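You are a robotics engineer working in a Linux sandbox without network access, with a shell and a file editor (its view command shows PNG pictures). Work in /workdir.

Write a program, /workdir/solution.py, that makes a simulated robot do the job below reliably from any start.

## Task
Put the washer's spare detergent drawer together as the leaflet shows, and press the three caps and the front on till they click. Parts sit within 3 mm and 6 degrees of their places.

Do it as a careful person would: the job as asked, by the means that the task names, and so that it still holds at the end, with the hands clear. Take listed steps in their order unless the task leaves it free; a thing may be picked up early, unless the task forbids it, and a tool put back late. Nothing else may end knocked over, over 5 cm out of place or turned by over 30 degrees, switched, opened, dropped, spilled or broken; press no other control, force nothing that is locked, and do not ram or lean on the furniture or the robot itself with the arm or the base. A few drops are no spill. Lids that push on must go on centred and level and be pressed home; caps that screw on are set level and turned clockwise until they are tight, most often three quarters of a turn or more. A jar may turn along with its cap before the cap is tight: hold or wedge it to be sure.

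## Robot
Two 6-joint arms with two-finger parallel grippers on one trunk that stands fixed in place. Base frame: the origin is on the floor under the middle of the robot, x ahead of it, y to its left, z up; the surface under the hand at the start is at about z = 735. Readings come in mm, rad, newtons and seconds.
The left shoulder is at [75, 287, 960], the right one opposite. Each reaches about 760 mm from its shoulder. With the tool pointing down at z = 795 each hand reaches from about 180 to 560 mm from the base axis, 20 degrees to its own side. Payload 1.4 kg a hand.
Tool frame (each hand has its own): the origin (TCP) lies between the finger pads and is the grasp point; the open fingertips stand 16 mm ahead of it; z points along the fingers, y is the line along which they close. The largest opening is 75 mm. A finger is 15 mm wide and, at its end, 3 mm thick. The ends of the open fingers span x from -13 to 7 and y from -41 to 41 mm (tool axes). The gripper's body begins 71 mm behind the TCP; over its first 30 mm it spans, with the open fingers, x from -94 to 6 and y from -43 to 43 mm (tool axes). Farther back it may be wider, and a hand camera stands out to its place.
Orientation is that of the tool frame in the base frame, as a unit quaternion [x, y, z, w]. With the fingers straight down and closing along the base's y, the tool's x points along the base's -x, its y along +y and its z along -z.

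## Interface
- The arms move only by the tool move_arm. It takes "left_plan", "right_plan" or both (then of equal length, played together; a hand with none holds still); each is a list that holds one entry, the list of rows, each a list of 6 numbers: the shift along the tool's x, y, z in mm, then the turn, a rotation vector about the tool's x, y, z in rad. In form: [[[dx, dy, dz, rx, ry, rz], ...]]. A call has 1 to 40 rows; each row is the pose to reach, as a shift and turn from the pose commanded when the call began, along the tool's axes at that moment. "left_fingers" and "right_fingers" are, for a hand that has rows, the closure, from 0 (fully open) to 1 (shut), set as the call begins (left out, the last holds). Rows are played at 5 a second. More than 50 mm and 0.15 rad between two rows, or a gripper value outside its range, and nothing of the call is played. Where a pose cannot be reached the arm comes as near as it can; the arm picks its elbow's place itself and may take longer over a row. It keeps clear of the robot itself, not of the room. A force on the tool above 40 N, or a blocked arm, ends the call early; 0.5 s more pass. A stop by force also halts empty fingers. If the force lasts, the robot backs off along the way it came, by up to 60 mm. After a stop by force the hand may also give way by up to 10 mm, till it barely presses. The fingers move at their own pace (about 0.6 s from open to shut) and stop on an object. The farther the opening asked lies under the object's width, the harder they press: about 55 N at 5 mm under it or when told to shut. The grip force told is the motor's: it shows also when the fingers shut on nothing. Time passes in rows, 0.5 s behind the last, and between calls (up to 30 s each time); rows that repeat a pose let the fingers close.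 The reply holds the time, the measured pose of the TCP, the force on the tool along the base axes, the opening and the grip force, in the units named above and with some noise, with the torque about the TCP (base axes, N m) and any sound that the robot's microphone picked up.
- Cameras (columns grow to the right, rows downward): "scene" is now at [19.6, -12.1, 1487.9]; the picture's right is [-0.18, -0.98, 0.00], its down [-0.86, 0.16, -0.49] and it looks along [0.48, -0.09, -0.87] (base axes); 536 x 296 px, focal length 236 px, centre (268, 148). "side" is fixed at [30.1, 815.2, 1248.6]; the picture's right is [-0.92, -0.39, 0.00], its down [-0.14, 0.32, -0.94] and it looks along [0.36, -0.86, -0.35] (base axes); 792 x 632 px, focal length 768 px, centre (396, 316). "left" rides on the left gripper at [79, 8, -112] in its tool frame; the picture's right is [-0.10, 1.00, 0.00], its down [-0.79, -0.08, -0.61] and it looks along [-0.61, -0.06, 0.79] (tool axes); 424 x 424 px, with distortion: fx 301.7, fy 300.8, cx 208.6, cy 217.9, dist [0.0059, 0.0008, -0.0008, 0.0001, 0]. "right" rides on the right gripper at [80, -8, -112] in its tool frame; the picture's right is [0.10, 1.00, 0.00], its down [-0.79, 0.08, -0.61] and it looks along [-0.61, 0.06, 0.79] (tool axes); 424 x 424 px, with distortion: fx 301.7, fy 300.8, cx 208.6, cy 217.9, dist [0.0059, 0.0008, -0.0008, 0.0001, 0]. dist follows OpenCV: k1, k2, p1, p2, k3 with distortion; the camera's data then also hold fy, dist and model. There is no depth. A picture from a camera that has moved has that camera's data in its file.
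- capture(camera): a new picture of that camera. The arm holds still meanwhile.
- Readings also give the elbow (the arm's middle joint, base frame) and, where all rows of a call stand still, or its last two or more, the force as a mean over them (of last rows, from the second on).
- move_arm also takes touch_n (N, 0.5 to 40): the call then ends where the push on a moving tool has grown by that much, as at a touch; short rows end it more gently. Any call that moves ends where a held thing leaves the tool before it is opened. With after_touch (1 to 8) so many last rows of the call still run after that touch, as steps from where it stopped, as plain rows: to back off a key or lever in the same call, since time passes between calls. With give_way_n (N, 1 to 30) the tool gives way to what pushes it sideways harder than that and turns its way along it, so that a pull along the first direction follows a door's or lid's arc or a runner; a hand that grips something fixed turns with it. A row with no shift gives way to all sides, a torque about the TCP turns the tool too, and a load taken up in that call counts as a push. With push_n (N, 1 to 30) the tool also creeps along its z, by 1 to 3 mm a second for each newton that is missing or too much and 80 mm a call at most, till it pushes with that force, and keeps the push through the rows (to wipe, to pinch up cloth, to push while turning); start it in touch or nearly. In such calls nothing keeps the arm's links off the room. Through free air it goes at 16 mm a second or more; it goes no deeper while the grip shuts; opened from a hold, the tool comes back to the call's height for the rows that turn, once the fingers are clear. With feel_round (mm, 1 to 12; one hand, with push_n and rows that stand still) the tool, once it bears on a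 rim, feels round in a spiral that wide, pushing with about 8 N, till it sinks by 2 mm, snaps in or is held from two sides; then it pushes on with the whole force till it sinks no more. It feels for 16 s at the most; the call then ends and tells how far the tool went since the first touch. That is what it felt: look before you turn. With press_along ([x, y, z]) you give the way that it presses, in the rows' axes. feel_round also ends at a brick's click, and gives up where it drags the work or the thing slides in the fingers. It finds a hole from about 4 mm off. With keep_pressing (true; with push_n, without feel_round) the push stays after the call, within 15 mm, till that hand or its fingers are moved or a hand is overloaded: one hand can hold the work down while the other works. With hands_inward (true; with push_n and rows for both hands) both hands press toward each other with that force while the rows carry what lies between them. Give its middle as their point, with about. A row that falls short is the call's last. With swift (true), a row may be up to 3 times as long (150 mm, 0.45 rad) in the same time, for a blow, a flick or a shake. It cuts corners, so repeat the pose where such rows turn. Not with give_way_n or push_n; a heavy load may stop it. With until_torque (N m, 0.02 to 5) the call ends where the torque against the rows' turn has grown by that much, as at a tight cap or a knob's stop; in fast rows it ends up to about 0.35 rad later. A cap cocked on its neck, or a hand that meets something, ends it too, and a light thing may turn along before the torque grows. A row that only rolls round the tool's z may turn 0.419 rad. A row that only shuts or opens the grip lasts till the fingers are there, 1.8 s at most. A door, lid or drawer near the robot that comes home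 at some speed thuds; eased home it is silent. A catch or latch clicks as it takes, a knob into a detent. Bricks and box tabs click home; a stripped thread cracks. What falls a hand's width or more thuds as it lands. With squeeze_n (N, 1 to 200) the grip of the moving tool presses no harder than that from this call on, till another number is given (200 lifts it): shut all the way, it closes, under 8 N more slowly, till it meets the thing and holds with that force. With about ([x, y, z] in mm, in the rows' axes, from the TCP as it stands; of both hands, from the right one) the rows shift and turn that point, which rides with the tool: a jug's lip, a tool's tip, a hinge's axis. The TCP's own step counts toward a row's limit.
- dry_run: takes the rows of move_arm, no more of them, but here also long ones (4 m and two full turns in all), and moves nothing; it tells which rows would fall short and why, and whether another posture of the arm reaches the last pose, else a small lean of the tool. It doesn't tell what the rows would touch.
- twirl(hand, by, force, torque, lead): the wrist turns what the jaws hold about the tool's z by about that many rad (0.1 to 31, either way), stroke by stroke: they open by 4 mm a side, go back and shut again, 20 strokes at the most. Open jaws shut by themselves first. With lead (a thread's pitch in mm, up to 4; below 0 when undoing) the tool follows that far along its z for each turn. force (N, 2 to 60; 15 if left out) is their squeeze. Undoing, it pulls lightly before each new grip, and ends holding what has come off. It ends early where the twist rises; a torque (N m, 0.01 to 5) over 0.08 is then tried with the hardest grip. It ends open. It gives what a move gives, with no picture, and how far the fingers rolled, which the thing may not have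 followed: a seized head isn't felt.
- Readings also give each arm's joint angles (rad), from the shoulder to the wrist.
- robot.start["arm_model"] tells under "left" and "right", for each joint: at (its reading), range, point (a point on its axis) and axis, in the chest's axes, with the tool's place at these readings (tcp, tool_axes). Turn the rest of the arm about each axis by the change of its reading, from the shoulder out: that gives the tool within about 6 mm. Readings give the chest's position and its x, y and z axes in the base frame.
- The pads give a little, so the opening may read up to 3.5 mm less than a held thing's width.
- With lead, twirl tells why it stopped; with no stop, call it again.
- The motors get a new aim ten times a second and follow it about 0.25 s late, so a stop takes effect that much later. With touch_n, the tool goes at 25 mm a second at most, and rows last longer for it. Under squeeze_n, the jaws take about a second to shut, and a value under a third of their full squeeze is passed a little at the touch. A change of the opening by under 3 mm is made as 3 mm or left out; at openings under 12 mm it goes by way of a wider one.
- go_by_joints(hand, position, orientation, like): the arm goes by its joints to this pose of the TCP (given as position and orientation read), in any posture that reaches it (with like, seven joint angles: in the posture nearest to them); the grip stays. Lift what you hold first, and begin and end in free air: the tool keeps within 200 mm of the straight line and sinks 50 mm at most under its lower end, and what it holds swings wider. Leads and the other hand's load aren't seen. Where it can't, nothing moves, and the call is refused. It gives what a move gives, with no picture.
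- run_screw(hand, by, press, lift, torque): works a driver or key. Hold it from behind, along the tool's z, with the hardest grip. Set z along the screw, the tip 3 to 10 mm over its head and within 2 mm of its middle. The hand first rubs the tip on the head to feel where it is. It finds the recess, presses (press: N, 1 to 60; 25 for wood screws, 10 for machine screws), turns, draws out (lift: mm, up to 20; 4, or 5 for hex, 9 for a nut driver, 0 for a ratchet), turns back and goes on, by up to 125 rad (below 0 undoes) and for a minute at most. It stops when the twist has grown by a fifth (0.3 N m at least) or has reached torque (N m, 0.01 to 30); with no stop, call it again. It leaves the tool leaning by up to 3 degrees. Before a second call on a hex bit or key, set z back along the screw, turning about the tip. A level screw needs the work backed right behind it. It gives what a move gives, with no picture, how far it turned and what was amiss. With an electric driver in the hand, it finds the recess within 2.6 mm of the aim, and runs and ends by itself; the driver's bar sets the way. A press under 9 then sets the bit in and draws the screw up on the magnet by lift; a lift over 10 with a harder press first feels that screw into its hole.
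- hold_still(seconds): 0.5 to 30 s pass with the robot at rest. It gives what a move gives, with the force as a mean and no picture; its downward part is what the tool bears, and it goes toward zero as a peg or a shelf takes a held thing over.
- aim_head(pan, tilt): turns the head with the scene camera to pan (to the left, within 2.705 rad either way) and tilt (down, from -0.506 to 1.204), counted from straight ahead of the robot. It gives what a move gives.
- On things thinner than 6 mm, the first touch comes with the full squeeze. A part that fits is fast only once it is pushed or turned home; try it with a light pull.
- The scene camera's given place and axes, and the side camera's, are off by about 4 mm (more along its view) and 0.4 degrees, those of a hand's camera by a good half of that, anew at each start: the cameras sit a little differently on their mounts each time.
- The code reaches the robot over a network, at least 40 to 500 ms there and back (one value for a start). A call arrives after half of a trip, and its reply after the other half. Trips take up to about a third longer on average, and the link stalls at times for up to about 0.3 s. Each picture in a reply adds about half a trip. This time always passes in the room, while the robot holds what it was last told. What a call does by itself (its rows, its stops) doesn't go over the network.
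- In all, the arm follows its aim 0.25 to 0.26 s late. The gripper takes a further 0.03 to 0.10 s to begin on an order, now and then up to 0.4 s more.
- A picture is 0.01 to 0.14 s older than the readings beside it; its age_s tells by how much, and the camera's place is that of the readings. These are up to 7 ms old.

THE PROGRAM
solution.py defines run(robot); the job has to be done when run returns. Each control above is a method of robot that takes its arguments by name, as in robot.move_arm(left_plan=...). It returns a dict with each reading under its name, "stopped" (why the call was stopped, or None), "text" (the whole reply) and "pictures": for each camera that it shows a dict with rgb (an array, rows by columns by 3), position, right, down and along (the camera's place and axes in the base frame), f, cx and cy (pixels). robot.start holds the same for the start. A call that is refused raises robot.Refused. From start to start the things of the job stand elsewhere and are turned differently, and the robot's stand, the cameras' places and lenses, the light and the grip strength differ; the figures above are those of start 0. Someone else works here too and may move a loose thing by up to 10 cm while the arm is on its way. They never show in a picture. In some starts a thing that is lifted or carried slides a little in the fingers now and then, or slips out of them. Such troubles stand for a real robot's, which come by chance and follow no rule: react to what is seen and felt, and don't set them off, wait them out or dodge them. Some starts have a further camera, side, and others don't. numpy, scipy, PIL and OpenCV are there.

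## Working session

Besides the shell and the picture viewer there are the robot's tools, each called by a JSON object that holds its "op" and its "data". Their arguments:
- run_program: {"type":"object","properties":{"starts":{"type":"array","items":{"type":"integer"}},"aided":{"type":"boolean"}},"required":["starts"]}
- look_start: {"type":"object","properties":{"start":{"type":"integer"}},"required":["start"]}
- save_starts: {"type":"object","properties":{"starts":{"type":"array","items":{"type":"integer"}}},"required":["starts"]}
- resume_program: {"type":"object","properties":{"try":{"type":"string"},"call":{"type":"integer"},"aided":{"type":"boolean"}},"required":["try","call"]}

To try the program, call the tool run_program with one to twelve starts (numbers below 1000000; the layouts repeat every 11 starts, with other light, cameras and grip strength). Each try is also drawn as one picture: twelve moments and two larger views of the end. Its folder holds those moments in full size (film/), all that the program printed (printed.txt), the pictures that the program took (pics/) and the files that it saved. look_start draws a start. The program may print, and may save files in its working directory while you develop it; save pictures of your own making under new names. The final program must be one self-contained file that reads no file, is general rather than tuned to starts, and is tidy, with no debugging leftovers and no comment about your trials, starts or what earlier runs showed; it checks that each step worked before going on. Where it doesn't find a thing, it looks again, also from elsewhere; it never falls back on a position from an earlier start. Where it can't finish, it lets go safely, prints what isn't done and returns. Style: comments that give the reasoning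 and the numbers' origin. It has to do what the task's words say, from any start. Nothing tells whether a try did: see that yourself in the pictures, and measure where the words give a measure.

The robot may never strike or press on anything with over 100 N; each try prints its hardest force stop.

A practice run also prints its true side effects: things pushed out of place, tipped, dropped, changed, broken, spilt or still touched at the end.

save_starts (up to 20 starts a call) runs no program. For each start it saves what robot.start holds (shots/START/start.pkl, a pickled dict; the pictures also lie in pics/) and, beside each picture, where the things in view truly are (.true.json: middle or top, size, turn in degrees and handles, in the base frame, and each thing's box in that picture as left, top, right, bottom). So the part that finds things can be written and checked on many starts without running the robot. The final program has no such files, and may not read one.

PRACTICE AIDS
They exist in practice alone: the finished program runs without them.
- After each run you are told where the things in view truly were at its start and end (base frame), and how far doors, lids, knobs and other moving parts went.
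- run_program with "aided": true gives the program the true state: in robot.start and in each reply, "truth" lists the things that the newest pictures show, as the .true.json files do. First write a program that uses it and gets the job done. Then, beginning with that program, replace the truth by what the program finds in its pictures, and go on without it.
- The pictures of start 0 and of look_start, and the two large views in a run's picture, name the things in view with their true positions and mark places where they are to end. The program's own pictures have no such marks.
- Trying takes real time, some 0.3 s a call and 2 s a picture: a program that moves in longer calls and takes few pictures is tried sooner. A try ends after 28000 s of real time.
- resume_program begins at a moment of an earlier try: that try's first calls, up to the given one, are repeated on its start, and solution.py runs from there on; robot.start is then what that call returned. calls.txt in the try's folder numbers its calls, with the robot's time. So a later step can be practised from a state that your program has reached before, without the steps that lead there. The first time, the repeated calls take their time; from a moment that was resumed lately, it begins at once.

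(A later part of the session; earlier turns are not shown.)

{"op": "run_program", "data": {"starts": [11,12,13,14,15,16,17,18,19,20,21], "aided": true}}

```text
start 11: the program ran to its end; ended at 4 s after 2 calls; force stops 0; side effects: none; picture: runs/014_start11/film.png
truly, at the start (base frame, mm): detergent drawer shell middle [445.0, -33.0, 762.0], turned -81.0 degrees; divider middle [454.0, -320.0, 772.0], turned -81.0 degrees; divider middle [463.0, -380.0, 772.0], turned -81.0 degrees; green insert middle [433.0, 139.0, 767.0], turned -148.0 degrees; yellow insert middle [373.0, 229.0, 767.0], turned -90.0 degrees; blue insert middle [556.0, 261.0, 766.0], turned 158.0 degrees; green siphon cap middle [533.0, -504.0, 745.0], turned -20.0 degrees; yellow siphon cap middle [542.0, -306.0, 765.0], turned -81.0 degrees; blue siphon cap middle [459.0, 267.0, 765.0], turned -81.0 degrees; drawer front middle [511.0, -208.0, 761.0], turned -79.0 degrees; washer drawer parts board middle [476.0, -39.0, 745.0], turned -81.0 degrees
truly, at the end (base frame, mm): detergent drawer shell middle [445.0, -33.0, 762.0], turned -81.0 degrees; divider middle [454.0, -320.0, 772.0], turned -81.0 degrees; divider middle [463.0, -380.0, 772.0], turned -81.0 degrees; green insert middle [433.0, 139.0, 767.0], turned -148.0 degrees; yellow insert middle [373.0, 229.0, 767.0], turned -90.0 degrees; blue insert middle [556.0, 261.0, 766.0], turned 158.0 degrees; green siphon cap middle [533.0, -504.0, 745.0], turned -20.0 degrees; yellow siphon cap middle [542.0, -306.0, 765.0], turned -81.0 degrees; blue siphon cap middle [459.0, 267.0, 765.0], turned -81.0 degrees; drawer front middle [511.0, -208.0, 761.0], turned -79.0 degrees; washer drawer parts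 board middle [476.0, -39.0, 745.0], turned -81.0 degrees
Traceback (most recent call last):
  File "solution.py", line 2065, in run
    r = Dropper(robot); r.job = Job(r); r.job.work()
                                        ~~~~~~~~~~^^
  File "solution.py", line 1999, in work
    bear(self.assemble)
    ~~~~^^^^^^^^^^^^^^^
  File "solution.py", line 2012, in bear
    action(*arguments)
    ~~~~~~^^^^^^^^^^^^
  File "solution.py", line 2057, in assemble
    self.begin()
    ~~~~~~~~~~^^
  File "solution.py", line 1697, in begin
    self.park(arm)
    ~~~~~~~~~^^^^^
  File "solution.py", line 1586, in park
    arm.move(route(self.scene, arm, arm.parking, arm.width))
             ~~~~~^^^^^^^^^^^^^^^^^^^^^^^^^^^^^^^^^^^^^^^^^
  File "solution.py", line 1420, in route
    gap = gaps(scene, poses, balls, [arm.held])
  File "solution.py", line 1394, in gaps
    gap = np.hypot(lookup(scene.room, points), np.maximum(z - TABLE_TOP - 110, 0))
                   ~~~~~~^^^^^^^^^^^^^^^^^^^^
  File "solution.py", line 1370, in lookup
    return chart[cells[..., 0], cells[..., 1]]
           ~~~~~^^^^^^^^^^^^^^^^^^^^^^^^^^^^^^
TypeError: 'NoneType' object is not subscriptable
Traceback (most recent call last):
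  File "solution.py", line 2065, in run
    r = Dropper(robot); r.job = Job(r); r.job.work()
                                        ~~~~~~~~~~^^
  File "solution.py", line 1999, in work
    bear(self.assemble)
    ~~~~^^^^^^^^^^^^^^^
  File "solution.py", line 2012, in bear
    action(*arguments)
    ~~~~~~^^^^^^^^^^^^
  File "solution.py", line 2057, in assemble
    self.begin()
    ~~~~~~~~~~^^
  File "solution.py", line 1697, in begin
    self.park(arm)
    ~~~~~~~~~^^^^^
  File "solution.py", line 1586, in park
    arm.move(route(self.scene, arm, arm.parking, arm.width))
             ~~~~~^^^^^^^^^^^^^^^^^^^^^^^^^^^^^^^^^^^^^^^^^
  File "solution.py", line 1420, in route
    gap = gaps(scene, poses, balls, [arm.held])
  File "solution.py", line 1394, in gaps
    gap = np.hypot(lookup(scene.room, points), np.maximum(z - TABLE_TOP - 110, 0))
                   ~~~~~~^^^^^^^^^^^^^^^^^^^^
  File "solution.py", line 1370, in lookup
    return chart[cells[..., 0], cells[..., 1]]
           ~~~~~^^^^^^^^^^^^^^^^^^^^^^^^^^^^^^
TypeError: 'NoneType' object is not subscriptable

start 12: the program ran to its end; ended at 4 s after 2 calls; force stops 0; side effects: none; picture: runs/014_start12/film.png
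truly, at the start (base frame, mm): detergent drawer shell middle [515.0, -128.0, 762.0], turned -90.0 degrees; divider middle [480.0, -413.0, 772.0], turned -90.0 degrees; divider middle [480.0, -473.0, 772.0], turned -90.0 degrees; green insert middle [371.0, -233.0, 758.0], turned 152.0 degrees; yellow insert middle [562.0, 63.0, 767.0], turned -32.0 degrees; blue insert middle [659.0, 74.0, 767.0], turned 2.0 degrees; green siphon cap middle [585.0, -564.0, 745.0], turned -2.0 degrees; yellow siphon cap middle [570.0, -413.0, 765.0], turned -90.0 degrees; blue siphon cap middle [559.0, 168.0, 755.0], turned 62.0 degrees; drawer front middle [513.0, -350.0, 761.0], turned -82.0 degrees; small orange t-shirt middle [551.0, 418.0, 766.0], its own corners (two of the hem, then the upper outer ends) [[519.0, 407.0, 744.0], [545.0, 400.0, 736.0], [609.0, 332.0, 736.0], [524.0, 518.0, 737.0]], the middle of its top edge [595.0, 435.0, 737.0], 21% lying open; small folded t-shirt middle [358.0, 677.0, 766.0], turned -89.0 degrees; small folded t-shirt middle [357.0, 680.0, 745.0], turned -91.0 degrees
truly, at the end (base frame, mm): detergent drawer shell middle [515.0, -128.0, 762.0], turned -90.0 degrees; divider middle [480.0, -413.0, 772.0], turned -90.0 degrees; divider middle [480.0, -473.0, 772.0], turned -90.0 degrees; green insert middle [371.0, -233.0, 758.0], turned 152.0 degrees; yellow insert middle [562.0, 63.0, 767.0], turned -32.0 degrees; blue insert middle [659.0, 74.0, 767.0], turned 2.0 degrees; green siphon cap middle [585.0, -564.0, 745.0], turned -2.0 degrees; yellow siphon cap middle [570.0, -413.0, 765.0], turned -90.0 degrees; blue siphon cap middle [559.0, 168.0, 755.0], turned 62.0 degrees; drawer front middle [513.0, -350.0, 761.0], turned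 -82.0 degrees; small orange t-shirt middle [551.0, 418.0, 766.0], its own corners (two of the hem, then the upper outer ends) [[519.0, 407.0, 744.0], [545.0, 400.0, 736.0], [609.0, 332.0, 736.0], [524.0, 518.0, 737.0]], the middle of its top edge [595.0, 435.0, 737.0], 21% lying open; small folded t-shirt middle [358.0, 677.0, 766.0], turned -89.0 degrees; small folded t-shirt middle [357.0, 680.0, 745.0], turned -91.0 degrees
Traceback (most recent call last):
  File "solution.py", line 2065, in run
    r = Dropper(robot); r.job = Job(r); r.job.work()
                                        ~~~~~~~~~~^^
  File "solution.py", line 1999, in work
    bear(self.assemble)
    ~~~~^^^^^^^^^^^^^^^
  File "solution.py", line 2012, in bear
    action(*arguments)
    ~~~~~~^^^^^^^^^^^^
  File "solution.py", line 2057, in assemble
    self.begin()
    ~~~~~~~~~~^^
  File "solution.py", line 1697, in begin
    self.park(arm)
    ~~~~~~~~~^^^^^
  File "solution.py", line 1586, in park
    arm.move(route(self.scene, arm, arm.parking, arm.width))
             ~~~~~^^^^^^^^^^^^^^^^^^^^^^^^^^^^^^^^^^^^^^^^^
  File "solution.py", line 1420, in route
    gap = gaps(scene, poses, balls, [arm.held])
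  File "solution.py", line 1394, in gaps
    gap = np.hypot(lookup(scene.room, points), np.maximum(z - TABLE_TOP - 110, 0))
                   ~~~~~~^^^^^^^^^^^^^^^^^^^^
  File "solution.py", line 1370, in lookup
    return chart[cells[..., 0], cells[..., 1]]
           ~~~~~^^^^^^^^^^^^^^^^^^^^^^^^^^^^^^
TypeError: 'NoneType' object is not subscriptable
Traceback (most recent call last):
  File "solution.py", line 2065, in run
    r = Dropper(robot); r.job = Job(r); r.job.work()
                                        ~~~~~~~~~~^^
  File "solution.py", line 1999, in work
    bear(self.assemble)
    ~~~~^^^^^^^^^^^^^^^
  File "solution.py", line 2012, in bear
    action(*arguments)
    ~~~~~~^^^^^^^^^^^^
  File "solution.py", line 2057, in assemble
    self.begin()
    ~~~~~~~~~~^^
  File "solution.py", line 1697, in begin
    self.park(arm)
    ~~~~~~~~~^^^^^
  File "solution.py", line 1586, in park
    arm.move(route(self.scene, arm, arm.parking, arm.width))
             ~~~~~^^^^^^^^^^^^^^^^^^^^^^^^^^^^^^^^^^^^^^^^^
  File "solution.py", line 1420, in route
    gap = gaps(scene, poses, balls, [arm.held])
  File "solution.py", line 1394, in gaps
    gap = np.hypot(lookup(scene.room, points), np.maximum(z - TABLE_TOP - 110, 0))
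                   ~~~~~~^^^^^^^^^^^^^^^^^^^^
  File "solution.py", line 1370, in lookup
    return chart[cells[..., 0], cells[..., 1]]
           ~~~~~^^^^^^^^^^^^^^^^^^^^^^^^^^^^^^
TypeError: 'NoneType' object is not subscriptable

start 13: the program ran to its end; ended at 4 s after 2 calls; force stops 0; side effects: none; picture: runs/014_start13/film.png
truly, at the start (base frame, mm): detergent drawer shell middle [442.0, 236.0, 762.0], turned -12.0 degrees; divider middle [477.0, -36.0, 772.0], turned -90.0 degrees; divider middle [477.0, -96.0, 772.0], turned -90.0 degrees; green insert middle [485.0, 441.0, 767.0], turned 19.0 degrees; yellow insert middle [433.0, 593.0, 767.0], turned -122.0 degrees; blue insert middle [667.0, 374.0, 765.0], turned -19.0 degrees; green siphon cap middle [552.0, -201.0, 745.0], turned -65.0 degrees; yellow siphon cap middle [567.0, -35.0, 765.0], turned -90.0 degrees; blue siphon cap middle [568.0, 545.0, 765.0], turned -90.0 degrees; drawer front middle [514.0, 39.0, 761.0], turned -128.0 degrees; washer drawer parts board middle [540.0, 240.0, 745.0], turned -90.0 degrees
truly, at the end (base frame, mm): detergent drawer shell middle [442.0, 236.0, 762.0], turned -12.0 degrees; divider middle [477.0, -36.0, 772.0], turned -90.0 degrees; divider middle [477.0, -96.0, 772.0], turned -90.0 degrees; green insert middle [485.0, 441.0, 767.0], turned 19.0 degrees; yellow insert middle [433.0, 593.0, 767.0], turned -122.0 degrees; blue insert middle [667.0, 374.0, 765.0], turned -19.0 degrees; green siphon cap middle [552.0, -201.0, 745.0], turned -65.0 degrees; yellow siphon cap middle [567.0, -35.0, 765.0], turned -90.0 degrees; blue siphon cap middle [568.0, 545.0, 765.0], turned -90.0 degrees; drawer front middle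 [514.0, 39.0, 761.0], turned -128.0 degrees; washer drawer parts board middle [540.0, 240.0, 745.0], turned -90.0 degrees
Traceback (most recent call last):
  File "solution.py", line 2065, in run
    r = Dropper(robot); r.job = Job(r); r.job.work()
                                        ~~~~~~~~~~^^
  File "solution.py", line 1999, in work
    bear(self.assemble)
    ~~~~^^^^^^^^^^^^^^^
  File "solution.py", line 2012, in bear
    action(*arguments)
    ~~~~~~^^^^^^^^^^^^
  File "solution.py", line 2057, in assemble
    self.begin()
    ~~~~~~~~~~^^
  File "solution.py", line 1697, in begin
    self.park(arm)
    ~~~~~~~~~^^^^^
  File "solution.py", line 1586, in park
    arm.move(route(self.scene, arm, arm.parking, arm.width))
             ~~~~~^^^^^^^^^^^^^^^^^^^^^^^^^^^^^^^^^^^^^^^^^
  File "solution.py", line 1420, in route
    gap = gaps(scene, poses, balls, [arm.held])
  File "solution.py", line 1394, in gaps
    gap = np.hypot(lookup(scene.room, points), np.maximum(z - TABLE_TOP - 110, 0))
                   ~~~~~~^^^^^^^^^^^^^^^^^^^^
  File "solution.py", line 1370, in lookup
    return chart[cells[..., 0], cells[..., 1]]
           ~~~~~^^^^^^^^^^^^^^^^^^^^^^^^^^^^^^
TypeError: 'NoneType' object is not subscriptable
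Traceback (most recent call last):
  File "solution.py", line 2065, in run
    r = Dropper(robot); r.job = Job(r); r.job.work()
                                        ~~~~~~~~~~^^
  File "solution.py", line 1999, in work
    bear(self.assemble)
    ~~~~^^^^^^^^^^^^^^^
  File "solution.py", line 2012, in bear
    action(*arguments)
    ~~~~~~^^^^^^^^^^^^
  File "solution.py", line 2057, in assemble
    self.begin()
    ~~~~~~~~~~^^
  File "solution.py", line 1697, in begin
    self.park(arm)
    ~~~~~~~~~^^^^^
  File "solution.py", line 1586, in park
    arm.move(route(self.scene, arm, arm.parking, arm.width))
             ~~~~~^^^^^^^^^^^^^^^^^^^^^^^^^^^^^^^^^^^^^^^^^
  File "solution.py", line 1420, in route
    gap = gaps(scene, poses, balls, [arm.held])
  File "solution.py", line 1394, in gaps
    gap = np.hypot(lookup(scene.room, points), np.maximum(z - TABLE_TOP - 110, 0))
                   ~~~~~~^^^^^^^^^^^^^^^^^^^^
  File "solution.py", line 1370, in lookup
    return chart[cells[..., 0], cells[..., 1]]
           ~~~~~^^^^^^^^^^^^^^^^^^^^^^^^^^^^^^
TypeError: 'NoneType' object is not subscriptable

start 14: the program ran to its end; ended at 4 s after 2 calls; force stops 0; side effects: none; picture: runs/014_start14/film.png
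truly, at the start (base frame, mm): detergent drawer shell middle [453.0, -54.0, 762.0], turned -86.0 degrees; divider middle [437.0, -341.0, 772.0], turned -86.0 degrees; divider middle [441.0, -400.0, 772.0], turned -86.0 degrees; green insert middle [591.0, 0.0, 767.0], turned 137.0 degrees; yellow insert middle [433.0, 187.0, 767.0], turned 9.0 degrees; blue insert middle [582.0, 206.0, 767.0], turned -144.0 degrees; green siphon cap middle [541.0, -433.0, 755.0], turned -177.0 degrees; yellow siphon cap middle [527.0, -335.0, 765.0], turned -86.0 degrees; blue siphon cap middle [494.0, 244.0, 765.0], turned -86.0 degrees; drawer front middle [467.0, -263.0, 770.0], turned -86.0 degrees; small orange t-shirt middle [501.0, 518.0, 766.0], its own corners (two of the hem, then the upper outer ends) [[469.0, 507.0, 744.0], [495.0, 500.0, 736.0], [559.0, 432.0, 736.0], [474.0, 618.0, 737.0]], the middle of its top edge [545.0, 535.0, 737.0], 21% lying open; small folded t-shirt middle [308.0, 777.0, 766.0], turned -89.0 degrees; small folded t-shirt middle [307.0, 780.0, 745.0], turned -91.0 degrees
truly, at the end (base frame, mm): detergent drawer shell middle [453.0, -54.0, 762.0], turned -86.0 degrees; divider middle [437.0, -341.0, 772.0], turned -86.0 degrees; divider middle [441.0, -400.0, 772.0], turned -86.0 degrees; green insert middle [591.0, 0.0, 767.0], turned 137.0 degrees; yellow insert middle [433.0, 187.0, 767.0], turned 9.0 degrees; blue insert middle [582.0, 206.0, 767.0], turned -144.0 degrees; green siphon cap middle [541.0, -433.0, 755.0], turned -177.0 degrees; yellow siphon cap middle [527.0, -335.0, 765.0], turned -86.0 degrees; blue siphon cap middle [494.0, 244.0, 765.0], turned -86.0 degrees; drawer front middle [467.0, -263.0, 770.0], turned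 -86.0 degrees; small orange t-shirt middle [501.0, 518.0, 766.0], its own corners (two of the hem, then the upper outer ends) [[469.0, 507.0, 744.0], [495.0, 500.0, 736.0], [559.0, 432.0, 736.0], [474.0, 618.0, 737.0]], the middle of its top edge [545.0, 535.0, 737.0], 21% lying open; small folded t-shirt middle [308.0, 777.0, 766.0], turned -89.0 degrees
Traceback (most recent call last):
  File "solution.py", line 2065, in run
    r = Dropper(robot); r.job = Job(r); r.job.work()
                                        ~~~~~~~~~~^^
  File "solution.py", line 1999, in work
    bear(self.assemble)
    ~~~~^^^^^^^^^^^^^^^
  File "solution.py", line 2012, in bear
    action(*arguments)
    ~~~~~~^^^^^^^^^^^^
  File "solution.py", line 2057, in assemble
    self.begin()
    ~~~~~~~~~~^^
  File "solution.py", line 1697, in begin
    self.park(arm)
    ~~~~~~~~~^^^^^
  File "solution.py", line 1586, in park
    arm.move(route(self.scene, arm, arm.parking, arm.width))
             ~~~~~^^^^^^^^^^^^^^^^^^^^^^^^^^^^^^^^^^^^^^^^^
  File "solution.py", line 1420, in route
    gap = gaps(scene, poses, balls, [arm.held])
  File "solution.py", line 1394, in gaps
    gap = np.hypot(lookup(scene.room, points), np.maximum(z - TABLE_TOP - 110, 0))
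                   ~~~~~~^^^^^^^^^^^^^^^^^^^^
  File "solution.py", line 1370, in lookup
    return chart[cells[..., 0], cells[..., 1]]
           ~~~~~^^^^^^^^^^^^^^^^^^^^^^^^^^^^^^
TypeError: 'NoneType' object is not subscriptable
Traceback (most recent call last):
  File "solution.py", line 2065, in run
    r = Dropper(robot); r.job = Job(r); r.job.work()
                                        ~~~~~~~~~~^^
  File "solution.py", line 1999, in work
    bear(self.assemble)
    ~~~~^^^^^^^^^^^^^^^
  File "solution.py", line 2012, in bear
    action(*arguments)
    ~~~~~~^^^^^^^^^^^^
  File "solution.py", line 2057, in assemble
    self.begin()
    ~~~~~~~~~~^^
  File "solution.py", line 1697, in begin
    self.park(arm)
    ~~~~~~~~~^^^^^
  File "solution.py", line 1586, in park
    arm.move(route(self.scene, arm, arm.parking, arm.width))
             ~~~~~^^^^^^^^^^^^^^^^^^^^^^^^^^^^^^^^^^^^^^^^^
  File "solution.py", line 1420, in route
    gap = gaps(scene, poses, balls, [arm.held])
  File "solution.py", line 1394, in gaps
    gap = np.hypot(lookup(scene.room, points), np.maximum(z - TABLE_TOP - 110, 0))
                   ~~~~~~^^^^^^^^^^^^^^^^^^^^
  File "solution.py", line 1370, in lookup
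    return chart[cells[..., 0], cells[..., 1]]
           ~~~~~^^^^^^^^^^^^^^^^^^^^^^^^^^^^^^
TypeError: 'NoneType' object is not subscriptable

start 15: the program ran to its end; ended at 4 s after 2 calls; force stops 0; side effects: none; picture: runs/014_start15/film.png
truly, at the start (base frame, mm): detergent drawer shell middle [456.0, -11.0, 762.0], turned -91.0 degrees; divider middle [415.0, -295.0, 772.0], turned -91.0 degrees; divider middle [414.0, -355.0, 772.0], turned -91.0 degrees; green insert middle [381.0, 210.0, 767.0], turned -14.0 degrees; yellow insert middle [454.0, 390.0, 763.0], turned -106.0 degrees; blue insert middle [600.0, -93.0, 767.0], turned 73.0 degrees; green siphon cap middle [486.0, -369.0, 755.0], turned 89.0 degrees; yellow siphon cap middle [505.0, -297.0, 765.0], turned -91.0 degrees; blue siphon cap middle [523.0, 283.0, 765.0], turned -91.0 degrees; drawer front middle [452.0, -221.0, 770.0], turned -91.0 degrees; small orange t-shirt middle [501.0, 568.0, 766.0], its own corners (two of the hem, then the upper outer ends) [[469.0, 557.0, 744.0], [495.0, 550.0, 736.0], [559.0, 482.0, 736.0], [474.0, 668.0, 737.0]], the middle of its top edge [545.0, 585.0, 737.0], 21% lying open; small folded t-shirt middle [308.0, 827.0, 766.0], turned -89.0 degrees
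truly, at the end (base frame, mm): detergent drawer shell middle [456.0, -11.0, 762.0], turned -91.0 degrees; divider middle [415.0, -295.0, 772.0], turned -91.0 degrees; divider middle [414.0, -355.0, 772.0], turned -91.0 degrees; green insert middle [381.0, 210.0, 767.0], turned -14.0 degrees; yellow insert middle [454.0, 390.0, 763.0], turned -106.0 degrees; blue insert middle [600.0, -93.0, 767.0], turned 73.0 degrees; green siphon cap middle [486.0, -369.0, 755.0], turned 89.0 degrees; yellow siphon cap middle [505.0, -297.0, 765.0], turned -91.0 degrees; blue siphon cap middle [523.0, 283.0, 765.0], turned -91.0 degrees; drawer front middle [452.0, -221.0, 770.0], turned -91.0 degrees; small orange t-shirt middle [501.0, 568.0, 766.0], its own corners (two of the hem, then the upper outer ends) [[469.0, 557.0, 744.0], [495.0, 550.0, 736.0], [559.0, 482.0, 736.0], [474.0, 668.0, 737.0]], the middle of its top edge [545.0, 585.0, 737.0], 21% lying open
Traceback (most recent call last):
  File "solution.py", line 2065, in run
    r = Dropper(robot); r.job = Job(r); r.job.work()
                                        ~~~~~~~~~~^^
  File "solution.py", line 1999, in work
    bear(self.assemble)
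    ~~~~^^^^^^^^^^^^^^^
  File "solution.py", line 2012, in bear
    action(*arguments)
    ~~~~~~^^^^^^^^^^^^
  File "solution.py", line 2057, in assemble
    self.begin()
    ~~~~~~~~~~^^
  File "solution.py", line 1697, in begin
    self.park(arm)
    ~~~~~~~~~^^^^^
  File "solution.py", line 1586, in park
    arm.move(route(self.scene, arm, arm.parking, arm.width))
             ~~~~~^^^^^^^^^^^^^^^^^^^^^^^^^^^^^^^^^^^^^^^^^
  File "solution.py", line 1420, in route
    gap = gaps(scene, poses, balls, [arm.held])
  File "solution.py", line 1394, in gaps
    gap = np.hypot(lookup(scene.room, points), np.maximum(z - TABLE_TOP - 110, 0))
                   ~~~~~~^^^^^^^^^^^^^^^^^^^^
  File "solution.py", line 1370, in lookup
    return chart[cells[..., 0], cells[..., 1]]
           ~~~~~^^^^^^^^^^^^^^^^^^^^^^^^^^^^^^
TypeError: 'NoneType' object is not subscriptable
Traceback (most recent call last):
  File "solution.py", line 2065, in run
    r = Dropper(robot); r.job = Job(r); r.job.work()
                                        ~~~~~~~~~~^^
  File "solution.py", line 1999, in work
    bear(self.assemble)
    ~~~~^^^^^^^^^^^^^^^
  File "solution.py", line 2012, in bear
    action(*arguments)
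    ~~~~~~^^^^^^^^^^^^
  File "solution.py", line 2057, in assemble
    self.begin()
    ~~~~~~~~~~^^
  File "solution.py", line 1697, in begin
    self.park(arm)
    ~~~~~~~~~^^^^^
  File "solution.py", line 1586, in park
    arm.move(route(self.scene, arm, arm.parking, arm.width))
             ~~~~~^^^^^^^^^^^^^^^^^^^^^^^^^^^^^^^^^^^^^^^^^
  File "solution.py", line 1420, in route
    gap = gaps(scene, poses, balls, [arm.held])
  File "solution.py", line 1394, in gaps
    gap = np.hypot(lookup(scene.room, points), np.maximum(z - TABLE_TOP - 110, 0))
                   ~~~~~~^^^^^^^^^^^^^^^^^^^^
  File "solution.py", line 1370, in lookup
    return chart[cells[..., 0], cells[..., 1]]
           ~~~~~^^^^^^^^^^^^^^^^^^^^^^^^^^^^^^
TypeError: 'NoneType' object is not subscriptable

start 16: the program ran to its end; ended at 4 s after 2 calls; force stops 0; side effects: none; picture: runs/014_start16/film.png
truly, at the start (base frame, mm): detergent drawer shell middle [434.0, 243.0, 762.0], turned -37.0 degrees; divider middle [478.0, -25.0, 772.0], turned -90.0 degrees; divider middle [478.0, -85.0, 772.0], turned -90.0 degrees; green insert middle [671.0, 260.0, 765.0], turned -74.0 degrees; yellow insert middle [398.0, 622.0, 763.0], turned -59.0 degrees; blue insert middle [524.0, 441.0, 767.0], turned 125.0 degrees; green siphon cap middle [568.0, -85.0, 765.0], turned -90.0 degrees; yellow siphon cap middle [568.0, -25.0, 765.0], turned -90.0 degrees; blue siphon cap middle [572.0, 533.0, 755.0], turned -170.0 degrees; drawer front middle [509.0, 53.0, 761.0], turned -94.0 degrees; washer drawer parts board middle [543.0, 250.0, 745.0], turned -90.0 degrees
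truly, at the end (base frame, mm): detergent drawer shell middle [434.0, 243.0, 762.0], turned -37.0 degrees; divider middle [478.0, -25.0, 772.0], turned -90.0 degrees; divider middle [478.0, -85.0, 772.0], turned -90.0 degrees; green insert middle [671.0, 260.0, 765.0], turned -74.0 degrees; yellow insert middle [398.0, 622.0, 763.0], turned -59.0 degrees; blue insert middle [524.0, 441.0, 767.0], turned 125.0 degrees; green siphon cap middle [568.0, -85.0, 765.0], turned -90.0 degrees; yellow siphon cap middle [568.0, -25.0, 765.0], turned -90.0 degrees; blue siphon cap middle [572.0, 533.0, 755.0], turned -170.0 degrees; drawer front middle [509.0, 53.0, 761.0], turned -94.0 degrees; washer drawer parts board middle [543.0, 250.0, 745.0], turned -90.0 degrees
Traceback (most recent call last):
  File "solution.py", line 2065, in run
    r = Dropper(robot); r.job = Job(r); r.job.work()
                                        ~~~~~~~~~~^^
  File "solution.py", line 1999, in work
    bear(self.assemble)
    ~~~~^^^^^^^^^^^^^^^
  File "solution.py", line 2012, in bear
    action(*arguments)
    ~~~~~~^^^^^^^^^^^^
  File "solution.py", line 2057, in assemble
    self.begin()
    ~~~~~~~~~~^^
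  File "solution.py", line 1697, in begin
    self.park(arm)
    ~~~~~~~~~^^^^^
  File "solution.py", line 1586, in park
    arm.move(route(self.scene, arm, arm.parking, arm.width))
             ~~~~~^^^^^^^^^^^^^^^^^^^^^^^^^^^^^^^^^^^^^^^^^
  File "solution.py", line 1420, in route
    gap = gaps(scene, poses, balls, [arm.held])
  File "solution.py", line 1394, in gaps
    gap = np.hypot(lookup(scene.room, points), np.maximum(z - TABLE_TOP - 110, 0))
                   ~~~~~~^^^^^^^^^^^^^^^^^^^^
  File "solution.py", line 1370, in lookup
    return chart[cells[..., 0], cells[..., 1]]
           ~~~~~^^^^^^^^^^^^^^^^^^^^^^^^^^^^^^
TypeError: 'NoneType' object is not subscriptable
Traceback (most recent call last):
  File "solution.py", line 2065, in run
    r = Dropper(robot); r.job = Job(r); r.job.work()
                                        ~~~~~~~~~~^^
  File "solution.py", line 1999, in work
    bear(self.assemble)
    ~~~~^^^^^^^^^^^^^^^
  File "solution.py", line 2012, in bear
    action(*arguments)
    ~~~~~~^^^^^^^^^^^^
  File "solution.py", line 2057, in assemble
    self.begin()
    ~~~~~~~~~~^^
  File "solution.py", line 1697, in begin
    self.park(arm)
    ~~~~~~~~~^^^^^
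  File "solution.py", line 1586, in park
    arm.move(route(self.scene, arm, arm.parking, arm.width))
             ~~~~~^^^^^^^^^^^^^^^^^^^^^^^^^^^^^^^^^^^^^^^^^
  File "solution.py", line 1420, in route
    gap = gaps(scene, poses, balls, [arm.held])
  File "solution.py", line 1394, in gaps
    gap = np.hypot(lookup(scene.room, points), np.maximum(z - TABLE_TOP - 110, 0))
                   ~~~~~~^^^^^^^^^^^^^^^^^^^^
  File "solution.py", line 1370, in lookup
    return chart[cells[..., 0], cells[..., 1]]
           ~~~~~^^^^^^^^^^^^^^^^^^^^^^^^^^^^^^
TypeError: 'NoneType' object is not subscriptable

start 17: the program ran to its end; ended at 4 s after 2 calls; force stops 0; side effects: none; picture: runs/014_start17/film.png
truly, at the start (base frame, mm): detergent drawer shell middle [548.0, 6.0, 762.0], turned 79.0 degrees; divider middle [445.0, -269.0, 772.0], turned -88.0 degrees; divider middle [446.0, -329.0, 772.0], turned -88.0 degrees; green insert middle [627.0, 241.0, 765.0], turned -9.0 degrees; yellow insert middle [542.0, 359.0, 767.0], turned -56.0 degrees; blue insert middle [260.0, 265.0, 758.0], turned 69.0 degrees; green siphon cap middle [536.0, -326.0, 765.0], turned -88.0 degrees; yellow siphon cap middle [518.0, -235.0, 755.0], turned 24.0 degrees; blue siphon cap middle [512.0, 234.0, 755.0], turned -71.0 degrees; drawer front middle [478.0, -193.0, 770.0], turned -88.0 degrees; washer drawer parts board middle [503.0, 8.0, 745.0], turned -88.0 degrees
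truly, at the end (base frame, mm): detergent drawer shell middle [548.0, 6.0, 762.0], turned 79.0 degrees; divider middle [445.0, -269.0, 772.0], turned -88.0 degrees; divider middle [446.0, -329.0, 772.0], turned -88.0 degrees; green insert middle [627.0, 241.0, 765.0], turned -9.0 degrees; yellow insert middle [542.0, 359.0, 767.0], turned -56.0 degrees; blue insert middle [260.0, 265.0, 758.0], turned 69.0 degrees; green siphon cap middle [536.0, -326.0, 765.0], turned -88.0 degrees; yellow siphon cap middle [518.0, -235.0, 755.0], turned 24.0 degrees; blue siphon cap middle [512.0, 234.0, 755.0], turned -71.0 degrees; drawer front middle [478.0, -193.0, 770.0], turned -88.0 degrees; washer drawer parts board middle [503.0, 8.0, 745.0], turned -88.0 degrees
Traceback (most recent call last):
  File "solution.py", line 2065, in run
    r = Dropper(robot); r.job = Job(r); r.job.work()
                                        ~~~~~~~~~~^^
  File "solution.py", line 1999, in work
    bear(self.assemble)
    ~~~~^^^^^^^^^^^^^^^
  File "solution.py", line 2012, in bear
    action(*arguments)
    ~~~~~~^^^^^^^^^^^^
  File "solution.py", line 2057, in assemble
    self.begin()
    ~~~~~~~~~~^^
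  File "solution.py", line 1697, in begin
    self.park(arm)
    ~~~~~~~~~^^^^^
  File "solution.py", line 1586, in park
    arm.move(route(self.scene, arm, arm.parking, arm.width))
             ~~~~~^^^^^^^^^^^^^^^^^^^^^^^^^^^^^^^^^^^^^^^^^
  File "solution.py", line 1420, in route
    gap = gaps(scene, poses, balls, [arm.held])
  File "solution.py", line 1394, in gaps
    gap = np.hypot(lookup(scene.room, points), np.maximum(z - TABLE_TOP - 110, 0))
                   ~~~~~~^^^^^^^^^^^^^^^^^^^^
  File "solution.py", line 1370, in lookup
    return chart[cells[..., 0], cells[..., 1]]
           ~~~~~^^^^^^^^^^^^^^^^^^^^^^^^^^^^^^
TypeError: 'NoneType' object is not subscriptable
Traceback (most recent call last):
  File "solution.py", line 2065, in run
    r = Dropper(robot); r.job = Job(r); r.job.work()
                                        ~~~~~~~~~~^^
  File "solution.py", line 1999, in work
    bear(self.assemble)
    ~~~~^^^^^^^^^^^^^^^
  File "solution.py", line 2012, in bear
    action(*arguments)
    ~~~~~~^^^^^^^^^^^^
  File "solution.py", line 2057, in assemble
    self.begin()
    ~~~~~~~~~~^^
  File "solution.py", line 1697, in begin
    self.park(arm)
    ~~~~~~~~~^^^^^
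  File "solution.py", line 1586, in park
    arm.move(route(self.scene, arm, arm.parking, arm.width))
             ~~~~~^^^^^^^^^^^^^^^^^^^^^^^^^^^^^^^^^^^^^^^^^
  File "solution.py", line 1420, in route
    gap = gaps(scene, poses, balls, [arm.held])
  File "solution.py", line 1394, in gaps
    gap = np.hypot(lookup(scene.room, points), np.maximum(z - TABLE_TOP - 110, 0))
                   ~~~~~~^^^^^^^^^^^^^^^^^^^^
  File "solution.py", line 1370, in lookup
    return chart[cells[..., 0], cells[..., 1]]
           ~~~~~^^^^^^^^^^^^^^^^^^^^^^^^^^^^^^
TypeError: 'NoneType' object is not subscriptable

start 18: the program ran to its end; ended at 4 s after 2 calls; force stops 0; side effects: none; picture: runs/014_start18/film.png
truly, at the start (base frame, mm): detergent drawer shell middle [504.0, 154.0, 762.0], turned -9.0 degrees; divider middle [498.0, -124.0, 772.0], turned -87.0 degrees; divider middle [501.0, -184.0, 772.0], turned -87.0 degrees; green insert middle [636.0, 313.0, 767.0], turned 71.0 degrees; yellow insert middle [461.0, 503.0, 767.0], turned -175.0 degrees; blue insert middle [641.0, 469.0, 767.0], turned 92.0 degrees; green siphon cap middle [590.0, -288.0, 745.0], turned -85.0 degrees; yellow siphon cap middle [588.0, -120.0, 765.0], turned -87.0 degrees; blue siphon cap middle [553.0, 379.0, 755.0], turned 132.0 degrees; drawer front middle [530.0, -47.0, 770.0], turned -87.0 degrees; washer drawer parts board middle [550.0, 154.0, 745.0], turned -87.0 degrees
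truly, at the end (base frame, mm): detergent drawer shell middle [504.0, 154.0, 762.0], turned -9.0 degrees; divider middle [498.0, -124.0, 772.0], turned -87.0 degrees; divider middle [501.0, -184.0, 772.0], turned -87.0 degrees; green insert middle [636.0, 313.0, 767.0], turned 71.0 degrees; yellow insert middle [461.0, 503.0, 767.0], turned -175.0 degrees; blue insert middle [641.0, 469.0, 767.0], turned 92.0 degrees; green siphon cap middle [590.0, -288.0, 745.0], turned -85.0 degrees; yellow siphon cap middle [588.0, -120.0, 765.0], turned -87.0 degrees; blue siphon cap middle [553.0, 379.0, 755.0], turned 132.0 degrees; drawer front middle [530.0, -47.0, 770.0], turned -87.0 degrees; washer drawer parts board middle [550.0, 154.0, 745.0], turned -87.0 degrees
Traceback (most recent call last):
  File "solution.py", line 2065, in run
    r = Dropper(robot); r.job = Job(r); r.job.work()
                                        ~~~~~~~~~~^^
  File "solution.py", line 1999, in work
    bear(self.assemble)
    ~~~~^^^^^^^^^^^^^^^
  File "solution.py", line 2012, in bear
    action(*arguments)
    ~~~~~~^^^^^^^^^^^^
  File "solution.py", line 2057, in assemble
    self.begin()
    ~~~~~~~~~~^^
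  File "solution.py", line 1697, in begin
    self.park(arm)
    ~~~~~~~~~^^^^^
  File "solution.py", line 1586, in park
    arm.move(route(self.scene, arm, arm.parking, arm.width))
             ~~~~~^^^^^^^^^^^^^^^^^^^^^^^^^^^^^^^^^^^^^^^^^
  File "solution.py", line 1420, in route
    gap = gaps(scene, poses, balls, [arm.held])
  File "solution.py", line 1394, in gaps
    gap = np.hypot(lookup(scene.room, points), np.maximum(z - TABLE_TOP - 110, 0))
                   ~~~~~~^^^^^^^^^^^^^^^^^^^^
  File "solution.py", line 1370, in lookup
    return chart[cells[..., 0], cells[..., 1]]
           ~~~~~^^^^^^^^^^^^^^^^^^^^^^^^^^^^^^
TypeError: 'NoneType' object is not subscriptable
Traceback (most recent call last):
  File "solution.py", line 2065, in run
    r = Dropper(robot); r.job = Job(r); r.job.work()
                                        ~~~~~~~~~~^^
  File "solution.py", line 1999, in work
    bear(self.assemble)
    ~~~~^^^^^^^^^^^^^^^
  File "solution.py", line 2012, in bear
    action(*arguments)
    ~~~~~~^^^^^^^^^^^^
  File "solution.py", line 2057, in assemble
    self.begin()
    ~~~~~~~~~~^^
  File "solution.py", line 1697, in begin
    self.park(arm)
    ~~~~~~~~~^^^^^
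  File "solution.py", line 1586, in park
    arm.move(route(self.scene, arm, arm.parking, arm.width))
             ~~~~~^^^^^^^^^^^^^^^^^^^^^^^^^^^^^^^^^^^^^^^^^
  File "solution.py", line 1420, in route
    gap = gaps(scene, poses, balls, [arm.held])
  File "solution.py", line 1394, in gaps
    gap = np.hypot(lookup(scene.room, points), np.maximum(z - TABLE_TOP - 110, 0))
                   ~~~~~~^^^^^^^^^^^^^^^^^^^^
  File "solution.py", line 1370, in lookup
    return chart[cells[..., 0], cells[..., 1]]
           ~~~~~^^^^^^^^^^^^^^^^^^^^^^^^^^^^^^
TypeError: 'NoneType' object is not subscriptable

start 19: the program ran to its end; ended at 4 s after 2 calls; force stops 0; side effects: none; picture: runs/014_start19/film.png
truly, at the start (base frame, mm): detergent drawer shell middle [588.0, 43.0, 762.0], turned 74.0 degrees; divider middle [487.0, -229.0, 772.0], turned -92.0 degrees; divider middle [485.0, -289.0, 772.0], turned -92.0 degrees; green insert middle [370.0, 200.0, 758.0], turned -175.0 degrees; yellow insert middle [324.0, 374.0, 758.0], turned -162.0 degrees; blue insert middle [521.0, 442.0, 764.0], turned -82.0 degrees; green siphon cap middle [573.0, -359.0, 745.0], turned -168.0 degrees; yellow siphon cap middle [577.0, -231.0, 765.0], turned -92.0 degrees; blue siphon cap middle [596.0, 293.0, 755.0], turned 90.0 degrees; drawer front middle [524.0, -155.0, 770.0], turned -92.0 degrees; washer drawer parts board middle [560.0, 44.0, 745.0], turned -92.0 degrees
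truly, at the end (base frame, mm): detergent drawer shell middle [588.0, 43.0, 762.0], turned 74.0 degrees; divider middle [487.0, -229.0, 772.0], turned -92.0 degrees; divider middle [485.0, -289.0, 772.0], turned -92.0 degrees; green insert middle [370.0, 200.0, 758.0], turned -175.0 degrees; yellow insert middle [324.0, 374.0, 758.0], turned -162.0 degrees; blue insert middle [521.0, 442.0, 764.0], turned -82.0 degrees; green siphon cap middle [573.0, -359.0, 745.0], turned -168.0 degrees; yellow siphon cap middle [577.0, -231.0, 765.0], turned -92.0 degrees; blue siphon cap middle [596.0, 293.0, 755.0], turned 90.0 degrees; drawer front middle [524.0, -155.0, 770.0], turned -92.0 degrees; washer drawer parts board middle [560.0, 44.0, 745.0], turned -92.0 degrees
Traceback (most recent call last):
  File "solution.py", line 2065, in run
    r = Dropper(robot); r.job = Job(r); r.job.work()
                                        ~~~~~~~~~~^^
  File "solution.py", line 1999, in work
    bear(self.assemble)
    ~~~~^^^^^^^^^^^^^^^
  File "solution.py", line 2012, in bear
    action(*arguments)
    ~~~~~~^^^^^^^^^^^^
  File "solution.py", line 2057, in assemble
    self.begin()
    ~~~~~~~~~~^^
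  File "solution.py", line 1697, in begin
    self.park(arm)
    ~~~~~~~~~^^^^^
  File "solution.py", line 1586, in park
    arm.move(route(self.scene, arm, arm.parking, arm.width))
             ~~~~~^^^^^^^^^^^^^^^^^^^^^^^^^^^^^^^^^^^^^^^^^
  File "solution.py", line 1420, in route
    gap = gaps(scene, poses, balls, [arm.held])
  File "solution.py", line 1394, in gaps
    gap = np.hypot(lookup(scene.room, points), np.maximum(z - TABLE_TOP - 110, 0))
                   ~~~~~~^^^^^^^^^^^^^^^^^^^^
  File "solution.py", line 1370, in lookup
    return chart[cells[..., 0], cells[..., 1]]
           ~~~~~^^^^^^^^^^^^^^^^^^^^^^^^^^^^^^
TypeError: 'NoneType' object is not subscriptable
Traceback (most recent call last):
  File "solution.py", line 2065, in run
    r = Dropper(robot); r.job = Job(r); r.job.work()
                                        ~~~~~~~~~~^^
  File "solution.py", line 1999, in work
    bear(self.assemble)
    ~~~~^^^^^^^^^^^^^^^
  File "solution.py", line 2012, in bear
    action(*arguments)
    ~~~~~~^^^^^^^^^^^^
  File "solution.py", line 2057, in assemble
    self.begin()
    ~~~~~~~~~~^^
  File "solution.py", line 1697, in begin
    self.park(arm)
    ~~~~~~~~~^^^^^
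  File "solution.py", line 1586, in park
    arm.move(route(self.scene, arm, arm.parking, arm.width))
             ~~~~~^^^^^^^^^^^^^^^^^^^^^^^^^^^^^^^^^^^^^^^^^
  File "solution.py", line 1420, in route
    gap = gaps(scene, poses, balls, [arm.held])
  File "solution.py", line 1394, in gaps
    gap = np.hypot(lookup(scene.room, points), np.maximum(z - TABLE_TOP - 110, 0))
                   ~~~~~~^^^^^^^^^^^^^^^^^^^^
  File "solution.py", line 1370, in lookup
    return chart[cells[..., 0], cells[..., 1]]
           ~~~~~^^^^^^^^^^^^^^^^^^^^^^^^^^^^^^
TypeError: 'NoneType' object is not subscriptable

start 20: the program ran to its end; ended at 4 s after 2 calls; force stops 0; side effects: none; picture: runs/014_start20/film.png
truly, at the start (base frame, mm): detergent drawer shell middle [578.0, 38.0, 762.0], turned 5.0 degrees; divider middle [478.0, -225.0, 772.0], turned -90.0 degrees; divider middle [478.0, -285.0, 772.0], turned -90.0 degrees; green insert middle [393.0, 144.0, 763.0], turned 19.0 degrees; yellow insert middle [342.0, 412.0, 758.0], turned -122.0 degrees; blue insert middle [261.0, 156.0, 758.0], turned -48.0 degrees; green siphon cap middle [578.0, -298.0, 755.0], turned 24.0 degrees; yellow siphon cap middle [568.0, -225.0, 765.0], turned -90.0 degrees; blue siphon cap middle [591.0, 315.0, 754.0], turned 60.0 degrees; drawer front middle [543.0, -125.0, 761.0], turned -36.0 degrees; washer drawer parts board middle [543.0, 50.0, 745.0], turned -90.0 degrees
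truly, at the end (base frame, mm): detergent drawer shell middle [578.0, 38.0, 762.0], turned 5.0 degrees; divider middle [478.0, -225.0, 772.0], turned -90.0 degrees; divider middle [478.0, -285.0, 772.0], turned -90.0 degrees; green insert middle [393.0, 144.0, 763.0], turned 19.0 degrees; yellow insert middle [342.0, 412.0, 758.0], turned -122.0 degrees; blue insert middle [261.0, 156.0, 758.0], turned -48.0 degrees; green siphon cap middle [578.0, -298.0, 755.0], turned 24.0 degrees; yellow siphon cap middle [568.0, -225.0, 765.0], turned -90.0 degrees; blue siphon cap middle [591.0, 315.0, 754.0], turned 60.0 degrees; drawer front middle [543.0, -125.0, 761.0], turned -36.0 degrees; washer drawer parts board middle [543.0, 50.0, 745.0], turned -90.0 degrees
Traceback (most recent call last):
  File "solution.py", line 2065, in run
    r = Dropper(robot); r.job = Job(r); r.job.work()
                                        ~~~~~~~~~~^^
  File "solution.py", line 1999, in work
    bear(self.assemble)
    ~~~~^^^^^^^^^^^^^^^
  File "solution.py", line 2012, in bear
    action(*arguments)
    ~~~~~~^^^^^^^^^^^^
  File "solution.py", line 2057, in assemble
    self.begin()
    ~~~~~~~~~~^^
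  File "solution.py", line 1697, in begin
    self.park(arm)
    ~~~~~~~~~^^^^^
  File "solution.py", line 1586, in park
    arm.move(route(self.scene, arm, arm.parking, arm.width))
             ~~~~~^^^^^^^^^^^^^^^^^^^^^^^^^^^^^^^^^^^^^^^^^
  File "solution.py", line 1420, in route
    gap = gaps(scene, poses, balls, [arm.held])
  File "solution.py", line 1394, in gaps
    gap = np.hypot(lookup(scene.room, points), np.maximum(z - TABLE_TOP - 110, 0))
                   ~~~~~~^^^^^^^^^^^^^^^^^^^^
  File "solution.py", line 1370, in lookup
    return chart[cells[..., 0], cells[..., 1]]
           ~~~~~^^^^^^^^^^^^^^^^^^^^^^^^^^^^^^
TypeError: 'NoneType' object is not subscriptable
Traceback (most recent call last):
  File "solution.py", line 2065, in run
    r = Dropper(robot); r.job = Job(r); r.job.work()
                                        ~~~~~~~~~~^^
  File "solution.py", line 1999, in work
    bear(self.assemble)
    ~~~~^^^^^^^^^^^^^^^
  File "solution.py", line 2012, in bear
    action(*arguments)
    ~~~~~~^^^^^^^^^^^^
  File "solution.py", line 2057, in assemble
    self.begin()
    ~~~~~~~~~~^^
  File "solution.py", line 1697, in begin
    self.park(arm)
    ~~~~~~~~~^^^^^
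  File "solution.py", line 1586, in park
    arm.move(route(self.scene, arm, arm.parking, arm.width))
             ~~~~~^^^^^^^^^^^^^^^^^^^^^^^^^^^^^^^^^^^^^^^^^
  File "solution.py", line 1420, in route
    gap = gaps(scene, poses, balls, [arm.held])
  File "solution.py", line 1394, in gaps
    gap = np.hypot(lookup(scene.room, points), np.maximum(z - TABLE_TOP - 110, 0))
                   ~~~~~~^^^^^^^^^^^^^^^^^^^^
  File "solution.py", line 1370, in lookup
    return chart[cells[..., 0], cells[..., 1]]
           ~~~~~^^^^^^^^^^^^^^^^^^^^^^^^^^^^^^
TypeError: 'NoneType' object is not subscriptable

start 21: the program ran to its end; ended at 4 s after 2 calls; force stops 0; side effects: none; picture: runs/014_start21/film.png
truly, at the start (base frame, mm): detergent drawer shell middle [588.0, 40.0, 762.0], turned 3.0 degrees; divider middle [470.0, -214.0, 772.0], turned -93.0 degrees; divider middle [466.0, -274.0, 772.0], turned -93.0 degrees; green insert middle [511.0, 259.0, 767.0], turned 2.0 degrees; yellow insert middle [552.0, 431.0, 767.0], turned 178.0 degrees; blue insert middle [668.0, 239.0, 767.0], turned -76.0 degrees; green siphon cap middle [545.0, -304.0, 755.0], turned 88.0 degrees; yellow siphon cap middle [559.0, -219.0, 765.0], turned -93.0 degrees; blue siphon cap middle [590.0, 271.0, 755.0], turned -29.0 degrees; drawer front middle [498.0, -141.0, 761.0], turned -68.0 degrees; small orange t-shirt middle [551.0, 618.0, 766.0], its own corners (two of the hem, then the upper outer ends) [[519.0, 607.0, 744.0], [545.0, 600.0, 736.0], [609.0, 532.0, 736.0], [524.0, 718.0, 737.0]], the middle of its top edge [595.0, 635.0, 737.0], 21% lying open
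truly, at the end (base frame, mm): detergent drawer shell middle [588.0, 40.0, 762.0], turned 3.0 degrees; divider middle [470.0, -214.0, 772.0], turned -93.0 degrees; divider middle [466.0, -274.0, 772.0], turned -93.0 degrees; green insert middle [511.0, 259.0, 767.0], turned 2.0 degrees; yellow insert middle [552.0, 431.0, 767.0], turned 178.0 degrees; blue insert middle [668.0, 239.0, 767.0], turned -76.0 degrees; green siphon cap middle [545.0, -304.0, 755.0], turned 88.0 degrees; yellow siphon cap middle [559.0, -219.0, 765.0], turned -93.0 degrees; blue siphon cap middle [590.0, 271.0, 755.0], turned -29.0 degrees; drawer front middle [498.0, -141.0, 761.0], turned -68.0 degrees; small orange t-shirt middle [551.0, 618.0, 766.0], its own corners (two of the hem, then the upper outer ends) [[519.0, 607.0, 744.0], [545.0, 600.0, 736.0], [609.0, 532.0, 736.0], [524.0, 718.0, 737.0]], the middle of its top edge [595.0, 635.0, 737.0], 21% lying open
Traceback (most recent call last):
  File "solution.py", line 2065, in run
    r = Dropper(robot); r.job = Job(r); r.job.work()
                                        ~~~~~~~~~~^^
  File "solution.py", line 1999, in work
    bear(self.assemble)
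    ~~~~^^^^^^^^^^^^^^^
  File "solution.py", line 2012, in bear
    action(*arguments)
    ~~~~~~^^^^^^^^^^^^
  File "solution.py", line 2057, in assemble
    self.begin()
    ~~~~~~~~~~^^
  File "solution.py", line 1697, in begin
    self.park(arm)
    ~~~~~~~~~^^^^^
  File "solution.py", line 1586, in park
    arm.move(route(self.scene, arm, arm.parking, arm.width))
             ~~~~~^^^^^^^^^^^^^^^^^^^^^^^^^^^^^^^^^^^^^^^^^
  File "solution.py", line 1420, in route
    gap = gaps(scene, poses, balls, [arm.held])
  File "solution.py", line 1394, in gaps
    gap = np.hypot(lookup(scene.room, points), np.maximum(z - TABLE_TOP - 110, 0))
                   ~~~~~~^^^^^^^^^^^^^^^^^^^^
  File "solution.py", line 1370, in lookup
    return chart[cells[..., 0], cells[..., 1]]
           ~~~~~^^^^^^^^^^^^^^^^^^^^^^^^^^^^^^
TypeError: 'NoneType' object is not subscriptable
Traceback (most recent call last):
  File "solution.py", line 2065, in run
    r = Dropper(robot); r.job = Job(r); r.job.work()
                                        ~~~~~~~~~~^^
  File "solution.py", line 1999, in work
    bear(self.assemble)
    ~~~~^^^^^^^^^^^^^^^
  File "solution.py", line 2012, in bear
    action(*arguments)
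    ~~~~~~^^^^^^^^^^^^
  File "solution.py", line 2057, in assemble
    self.begin()
    ~~~~~~~~~~^^
  File "solution.py", line 1697, in begin
    self.park(arm)
    ~~~~~~~~~^^^^^
  File "solution.py", line 1586, in park
    arm.move(route(self.scene, arm, arm.parking, arm.width))
             ~~~~~^^^^^^^^^^^^^^^^^^^^^^^^^^^^^^^^^^^^^^^^^
  File "solution.py", line 1420, in route
    gap = gaps(scene, poses, balls, [arm.held])
  File "solution.py", line 1394, in gaps
    gap = np.hypot(lookup(scene.room, points), np.maximum(z - TABLE_TOP - 110, 0))
                   ~~~~~~^^^^^^^^^^^^^^^^^^^^
  File "solution.py", line 1370, in lookup
    return chart[cells[..., 0], cells[..., 1]]
           ~~~~~^^^^^^^^^^^^^^^^^^^^^^^^^^^^^^
TypeError: 'NoneType' object is not subscriptable
```

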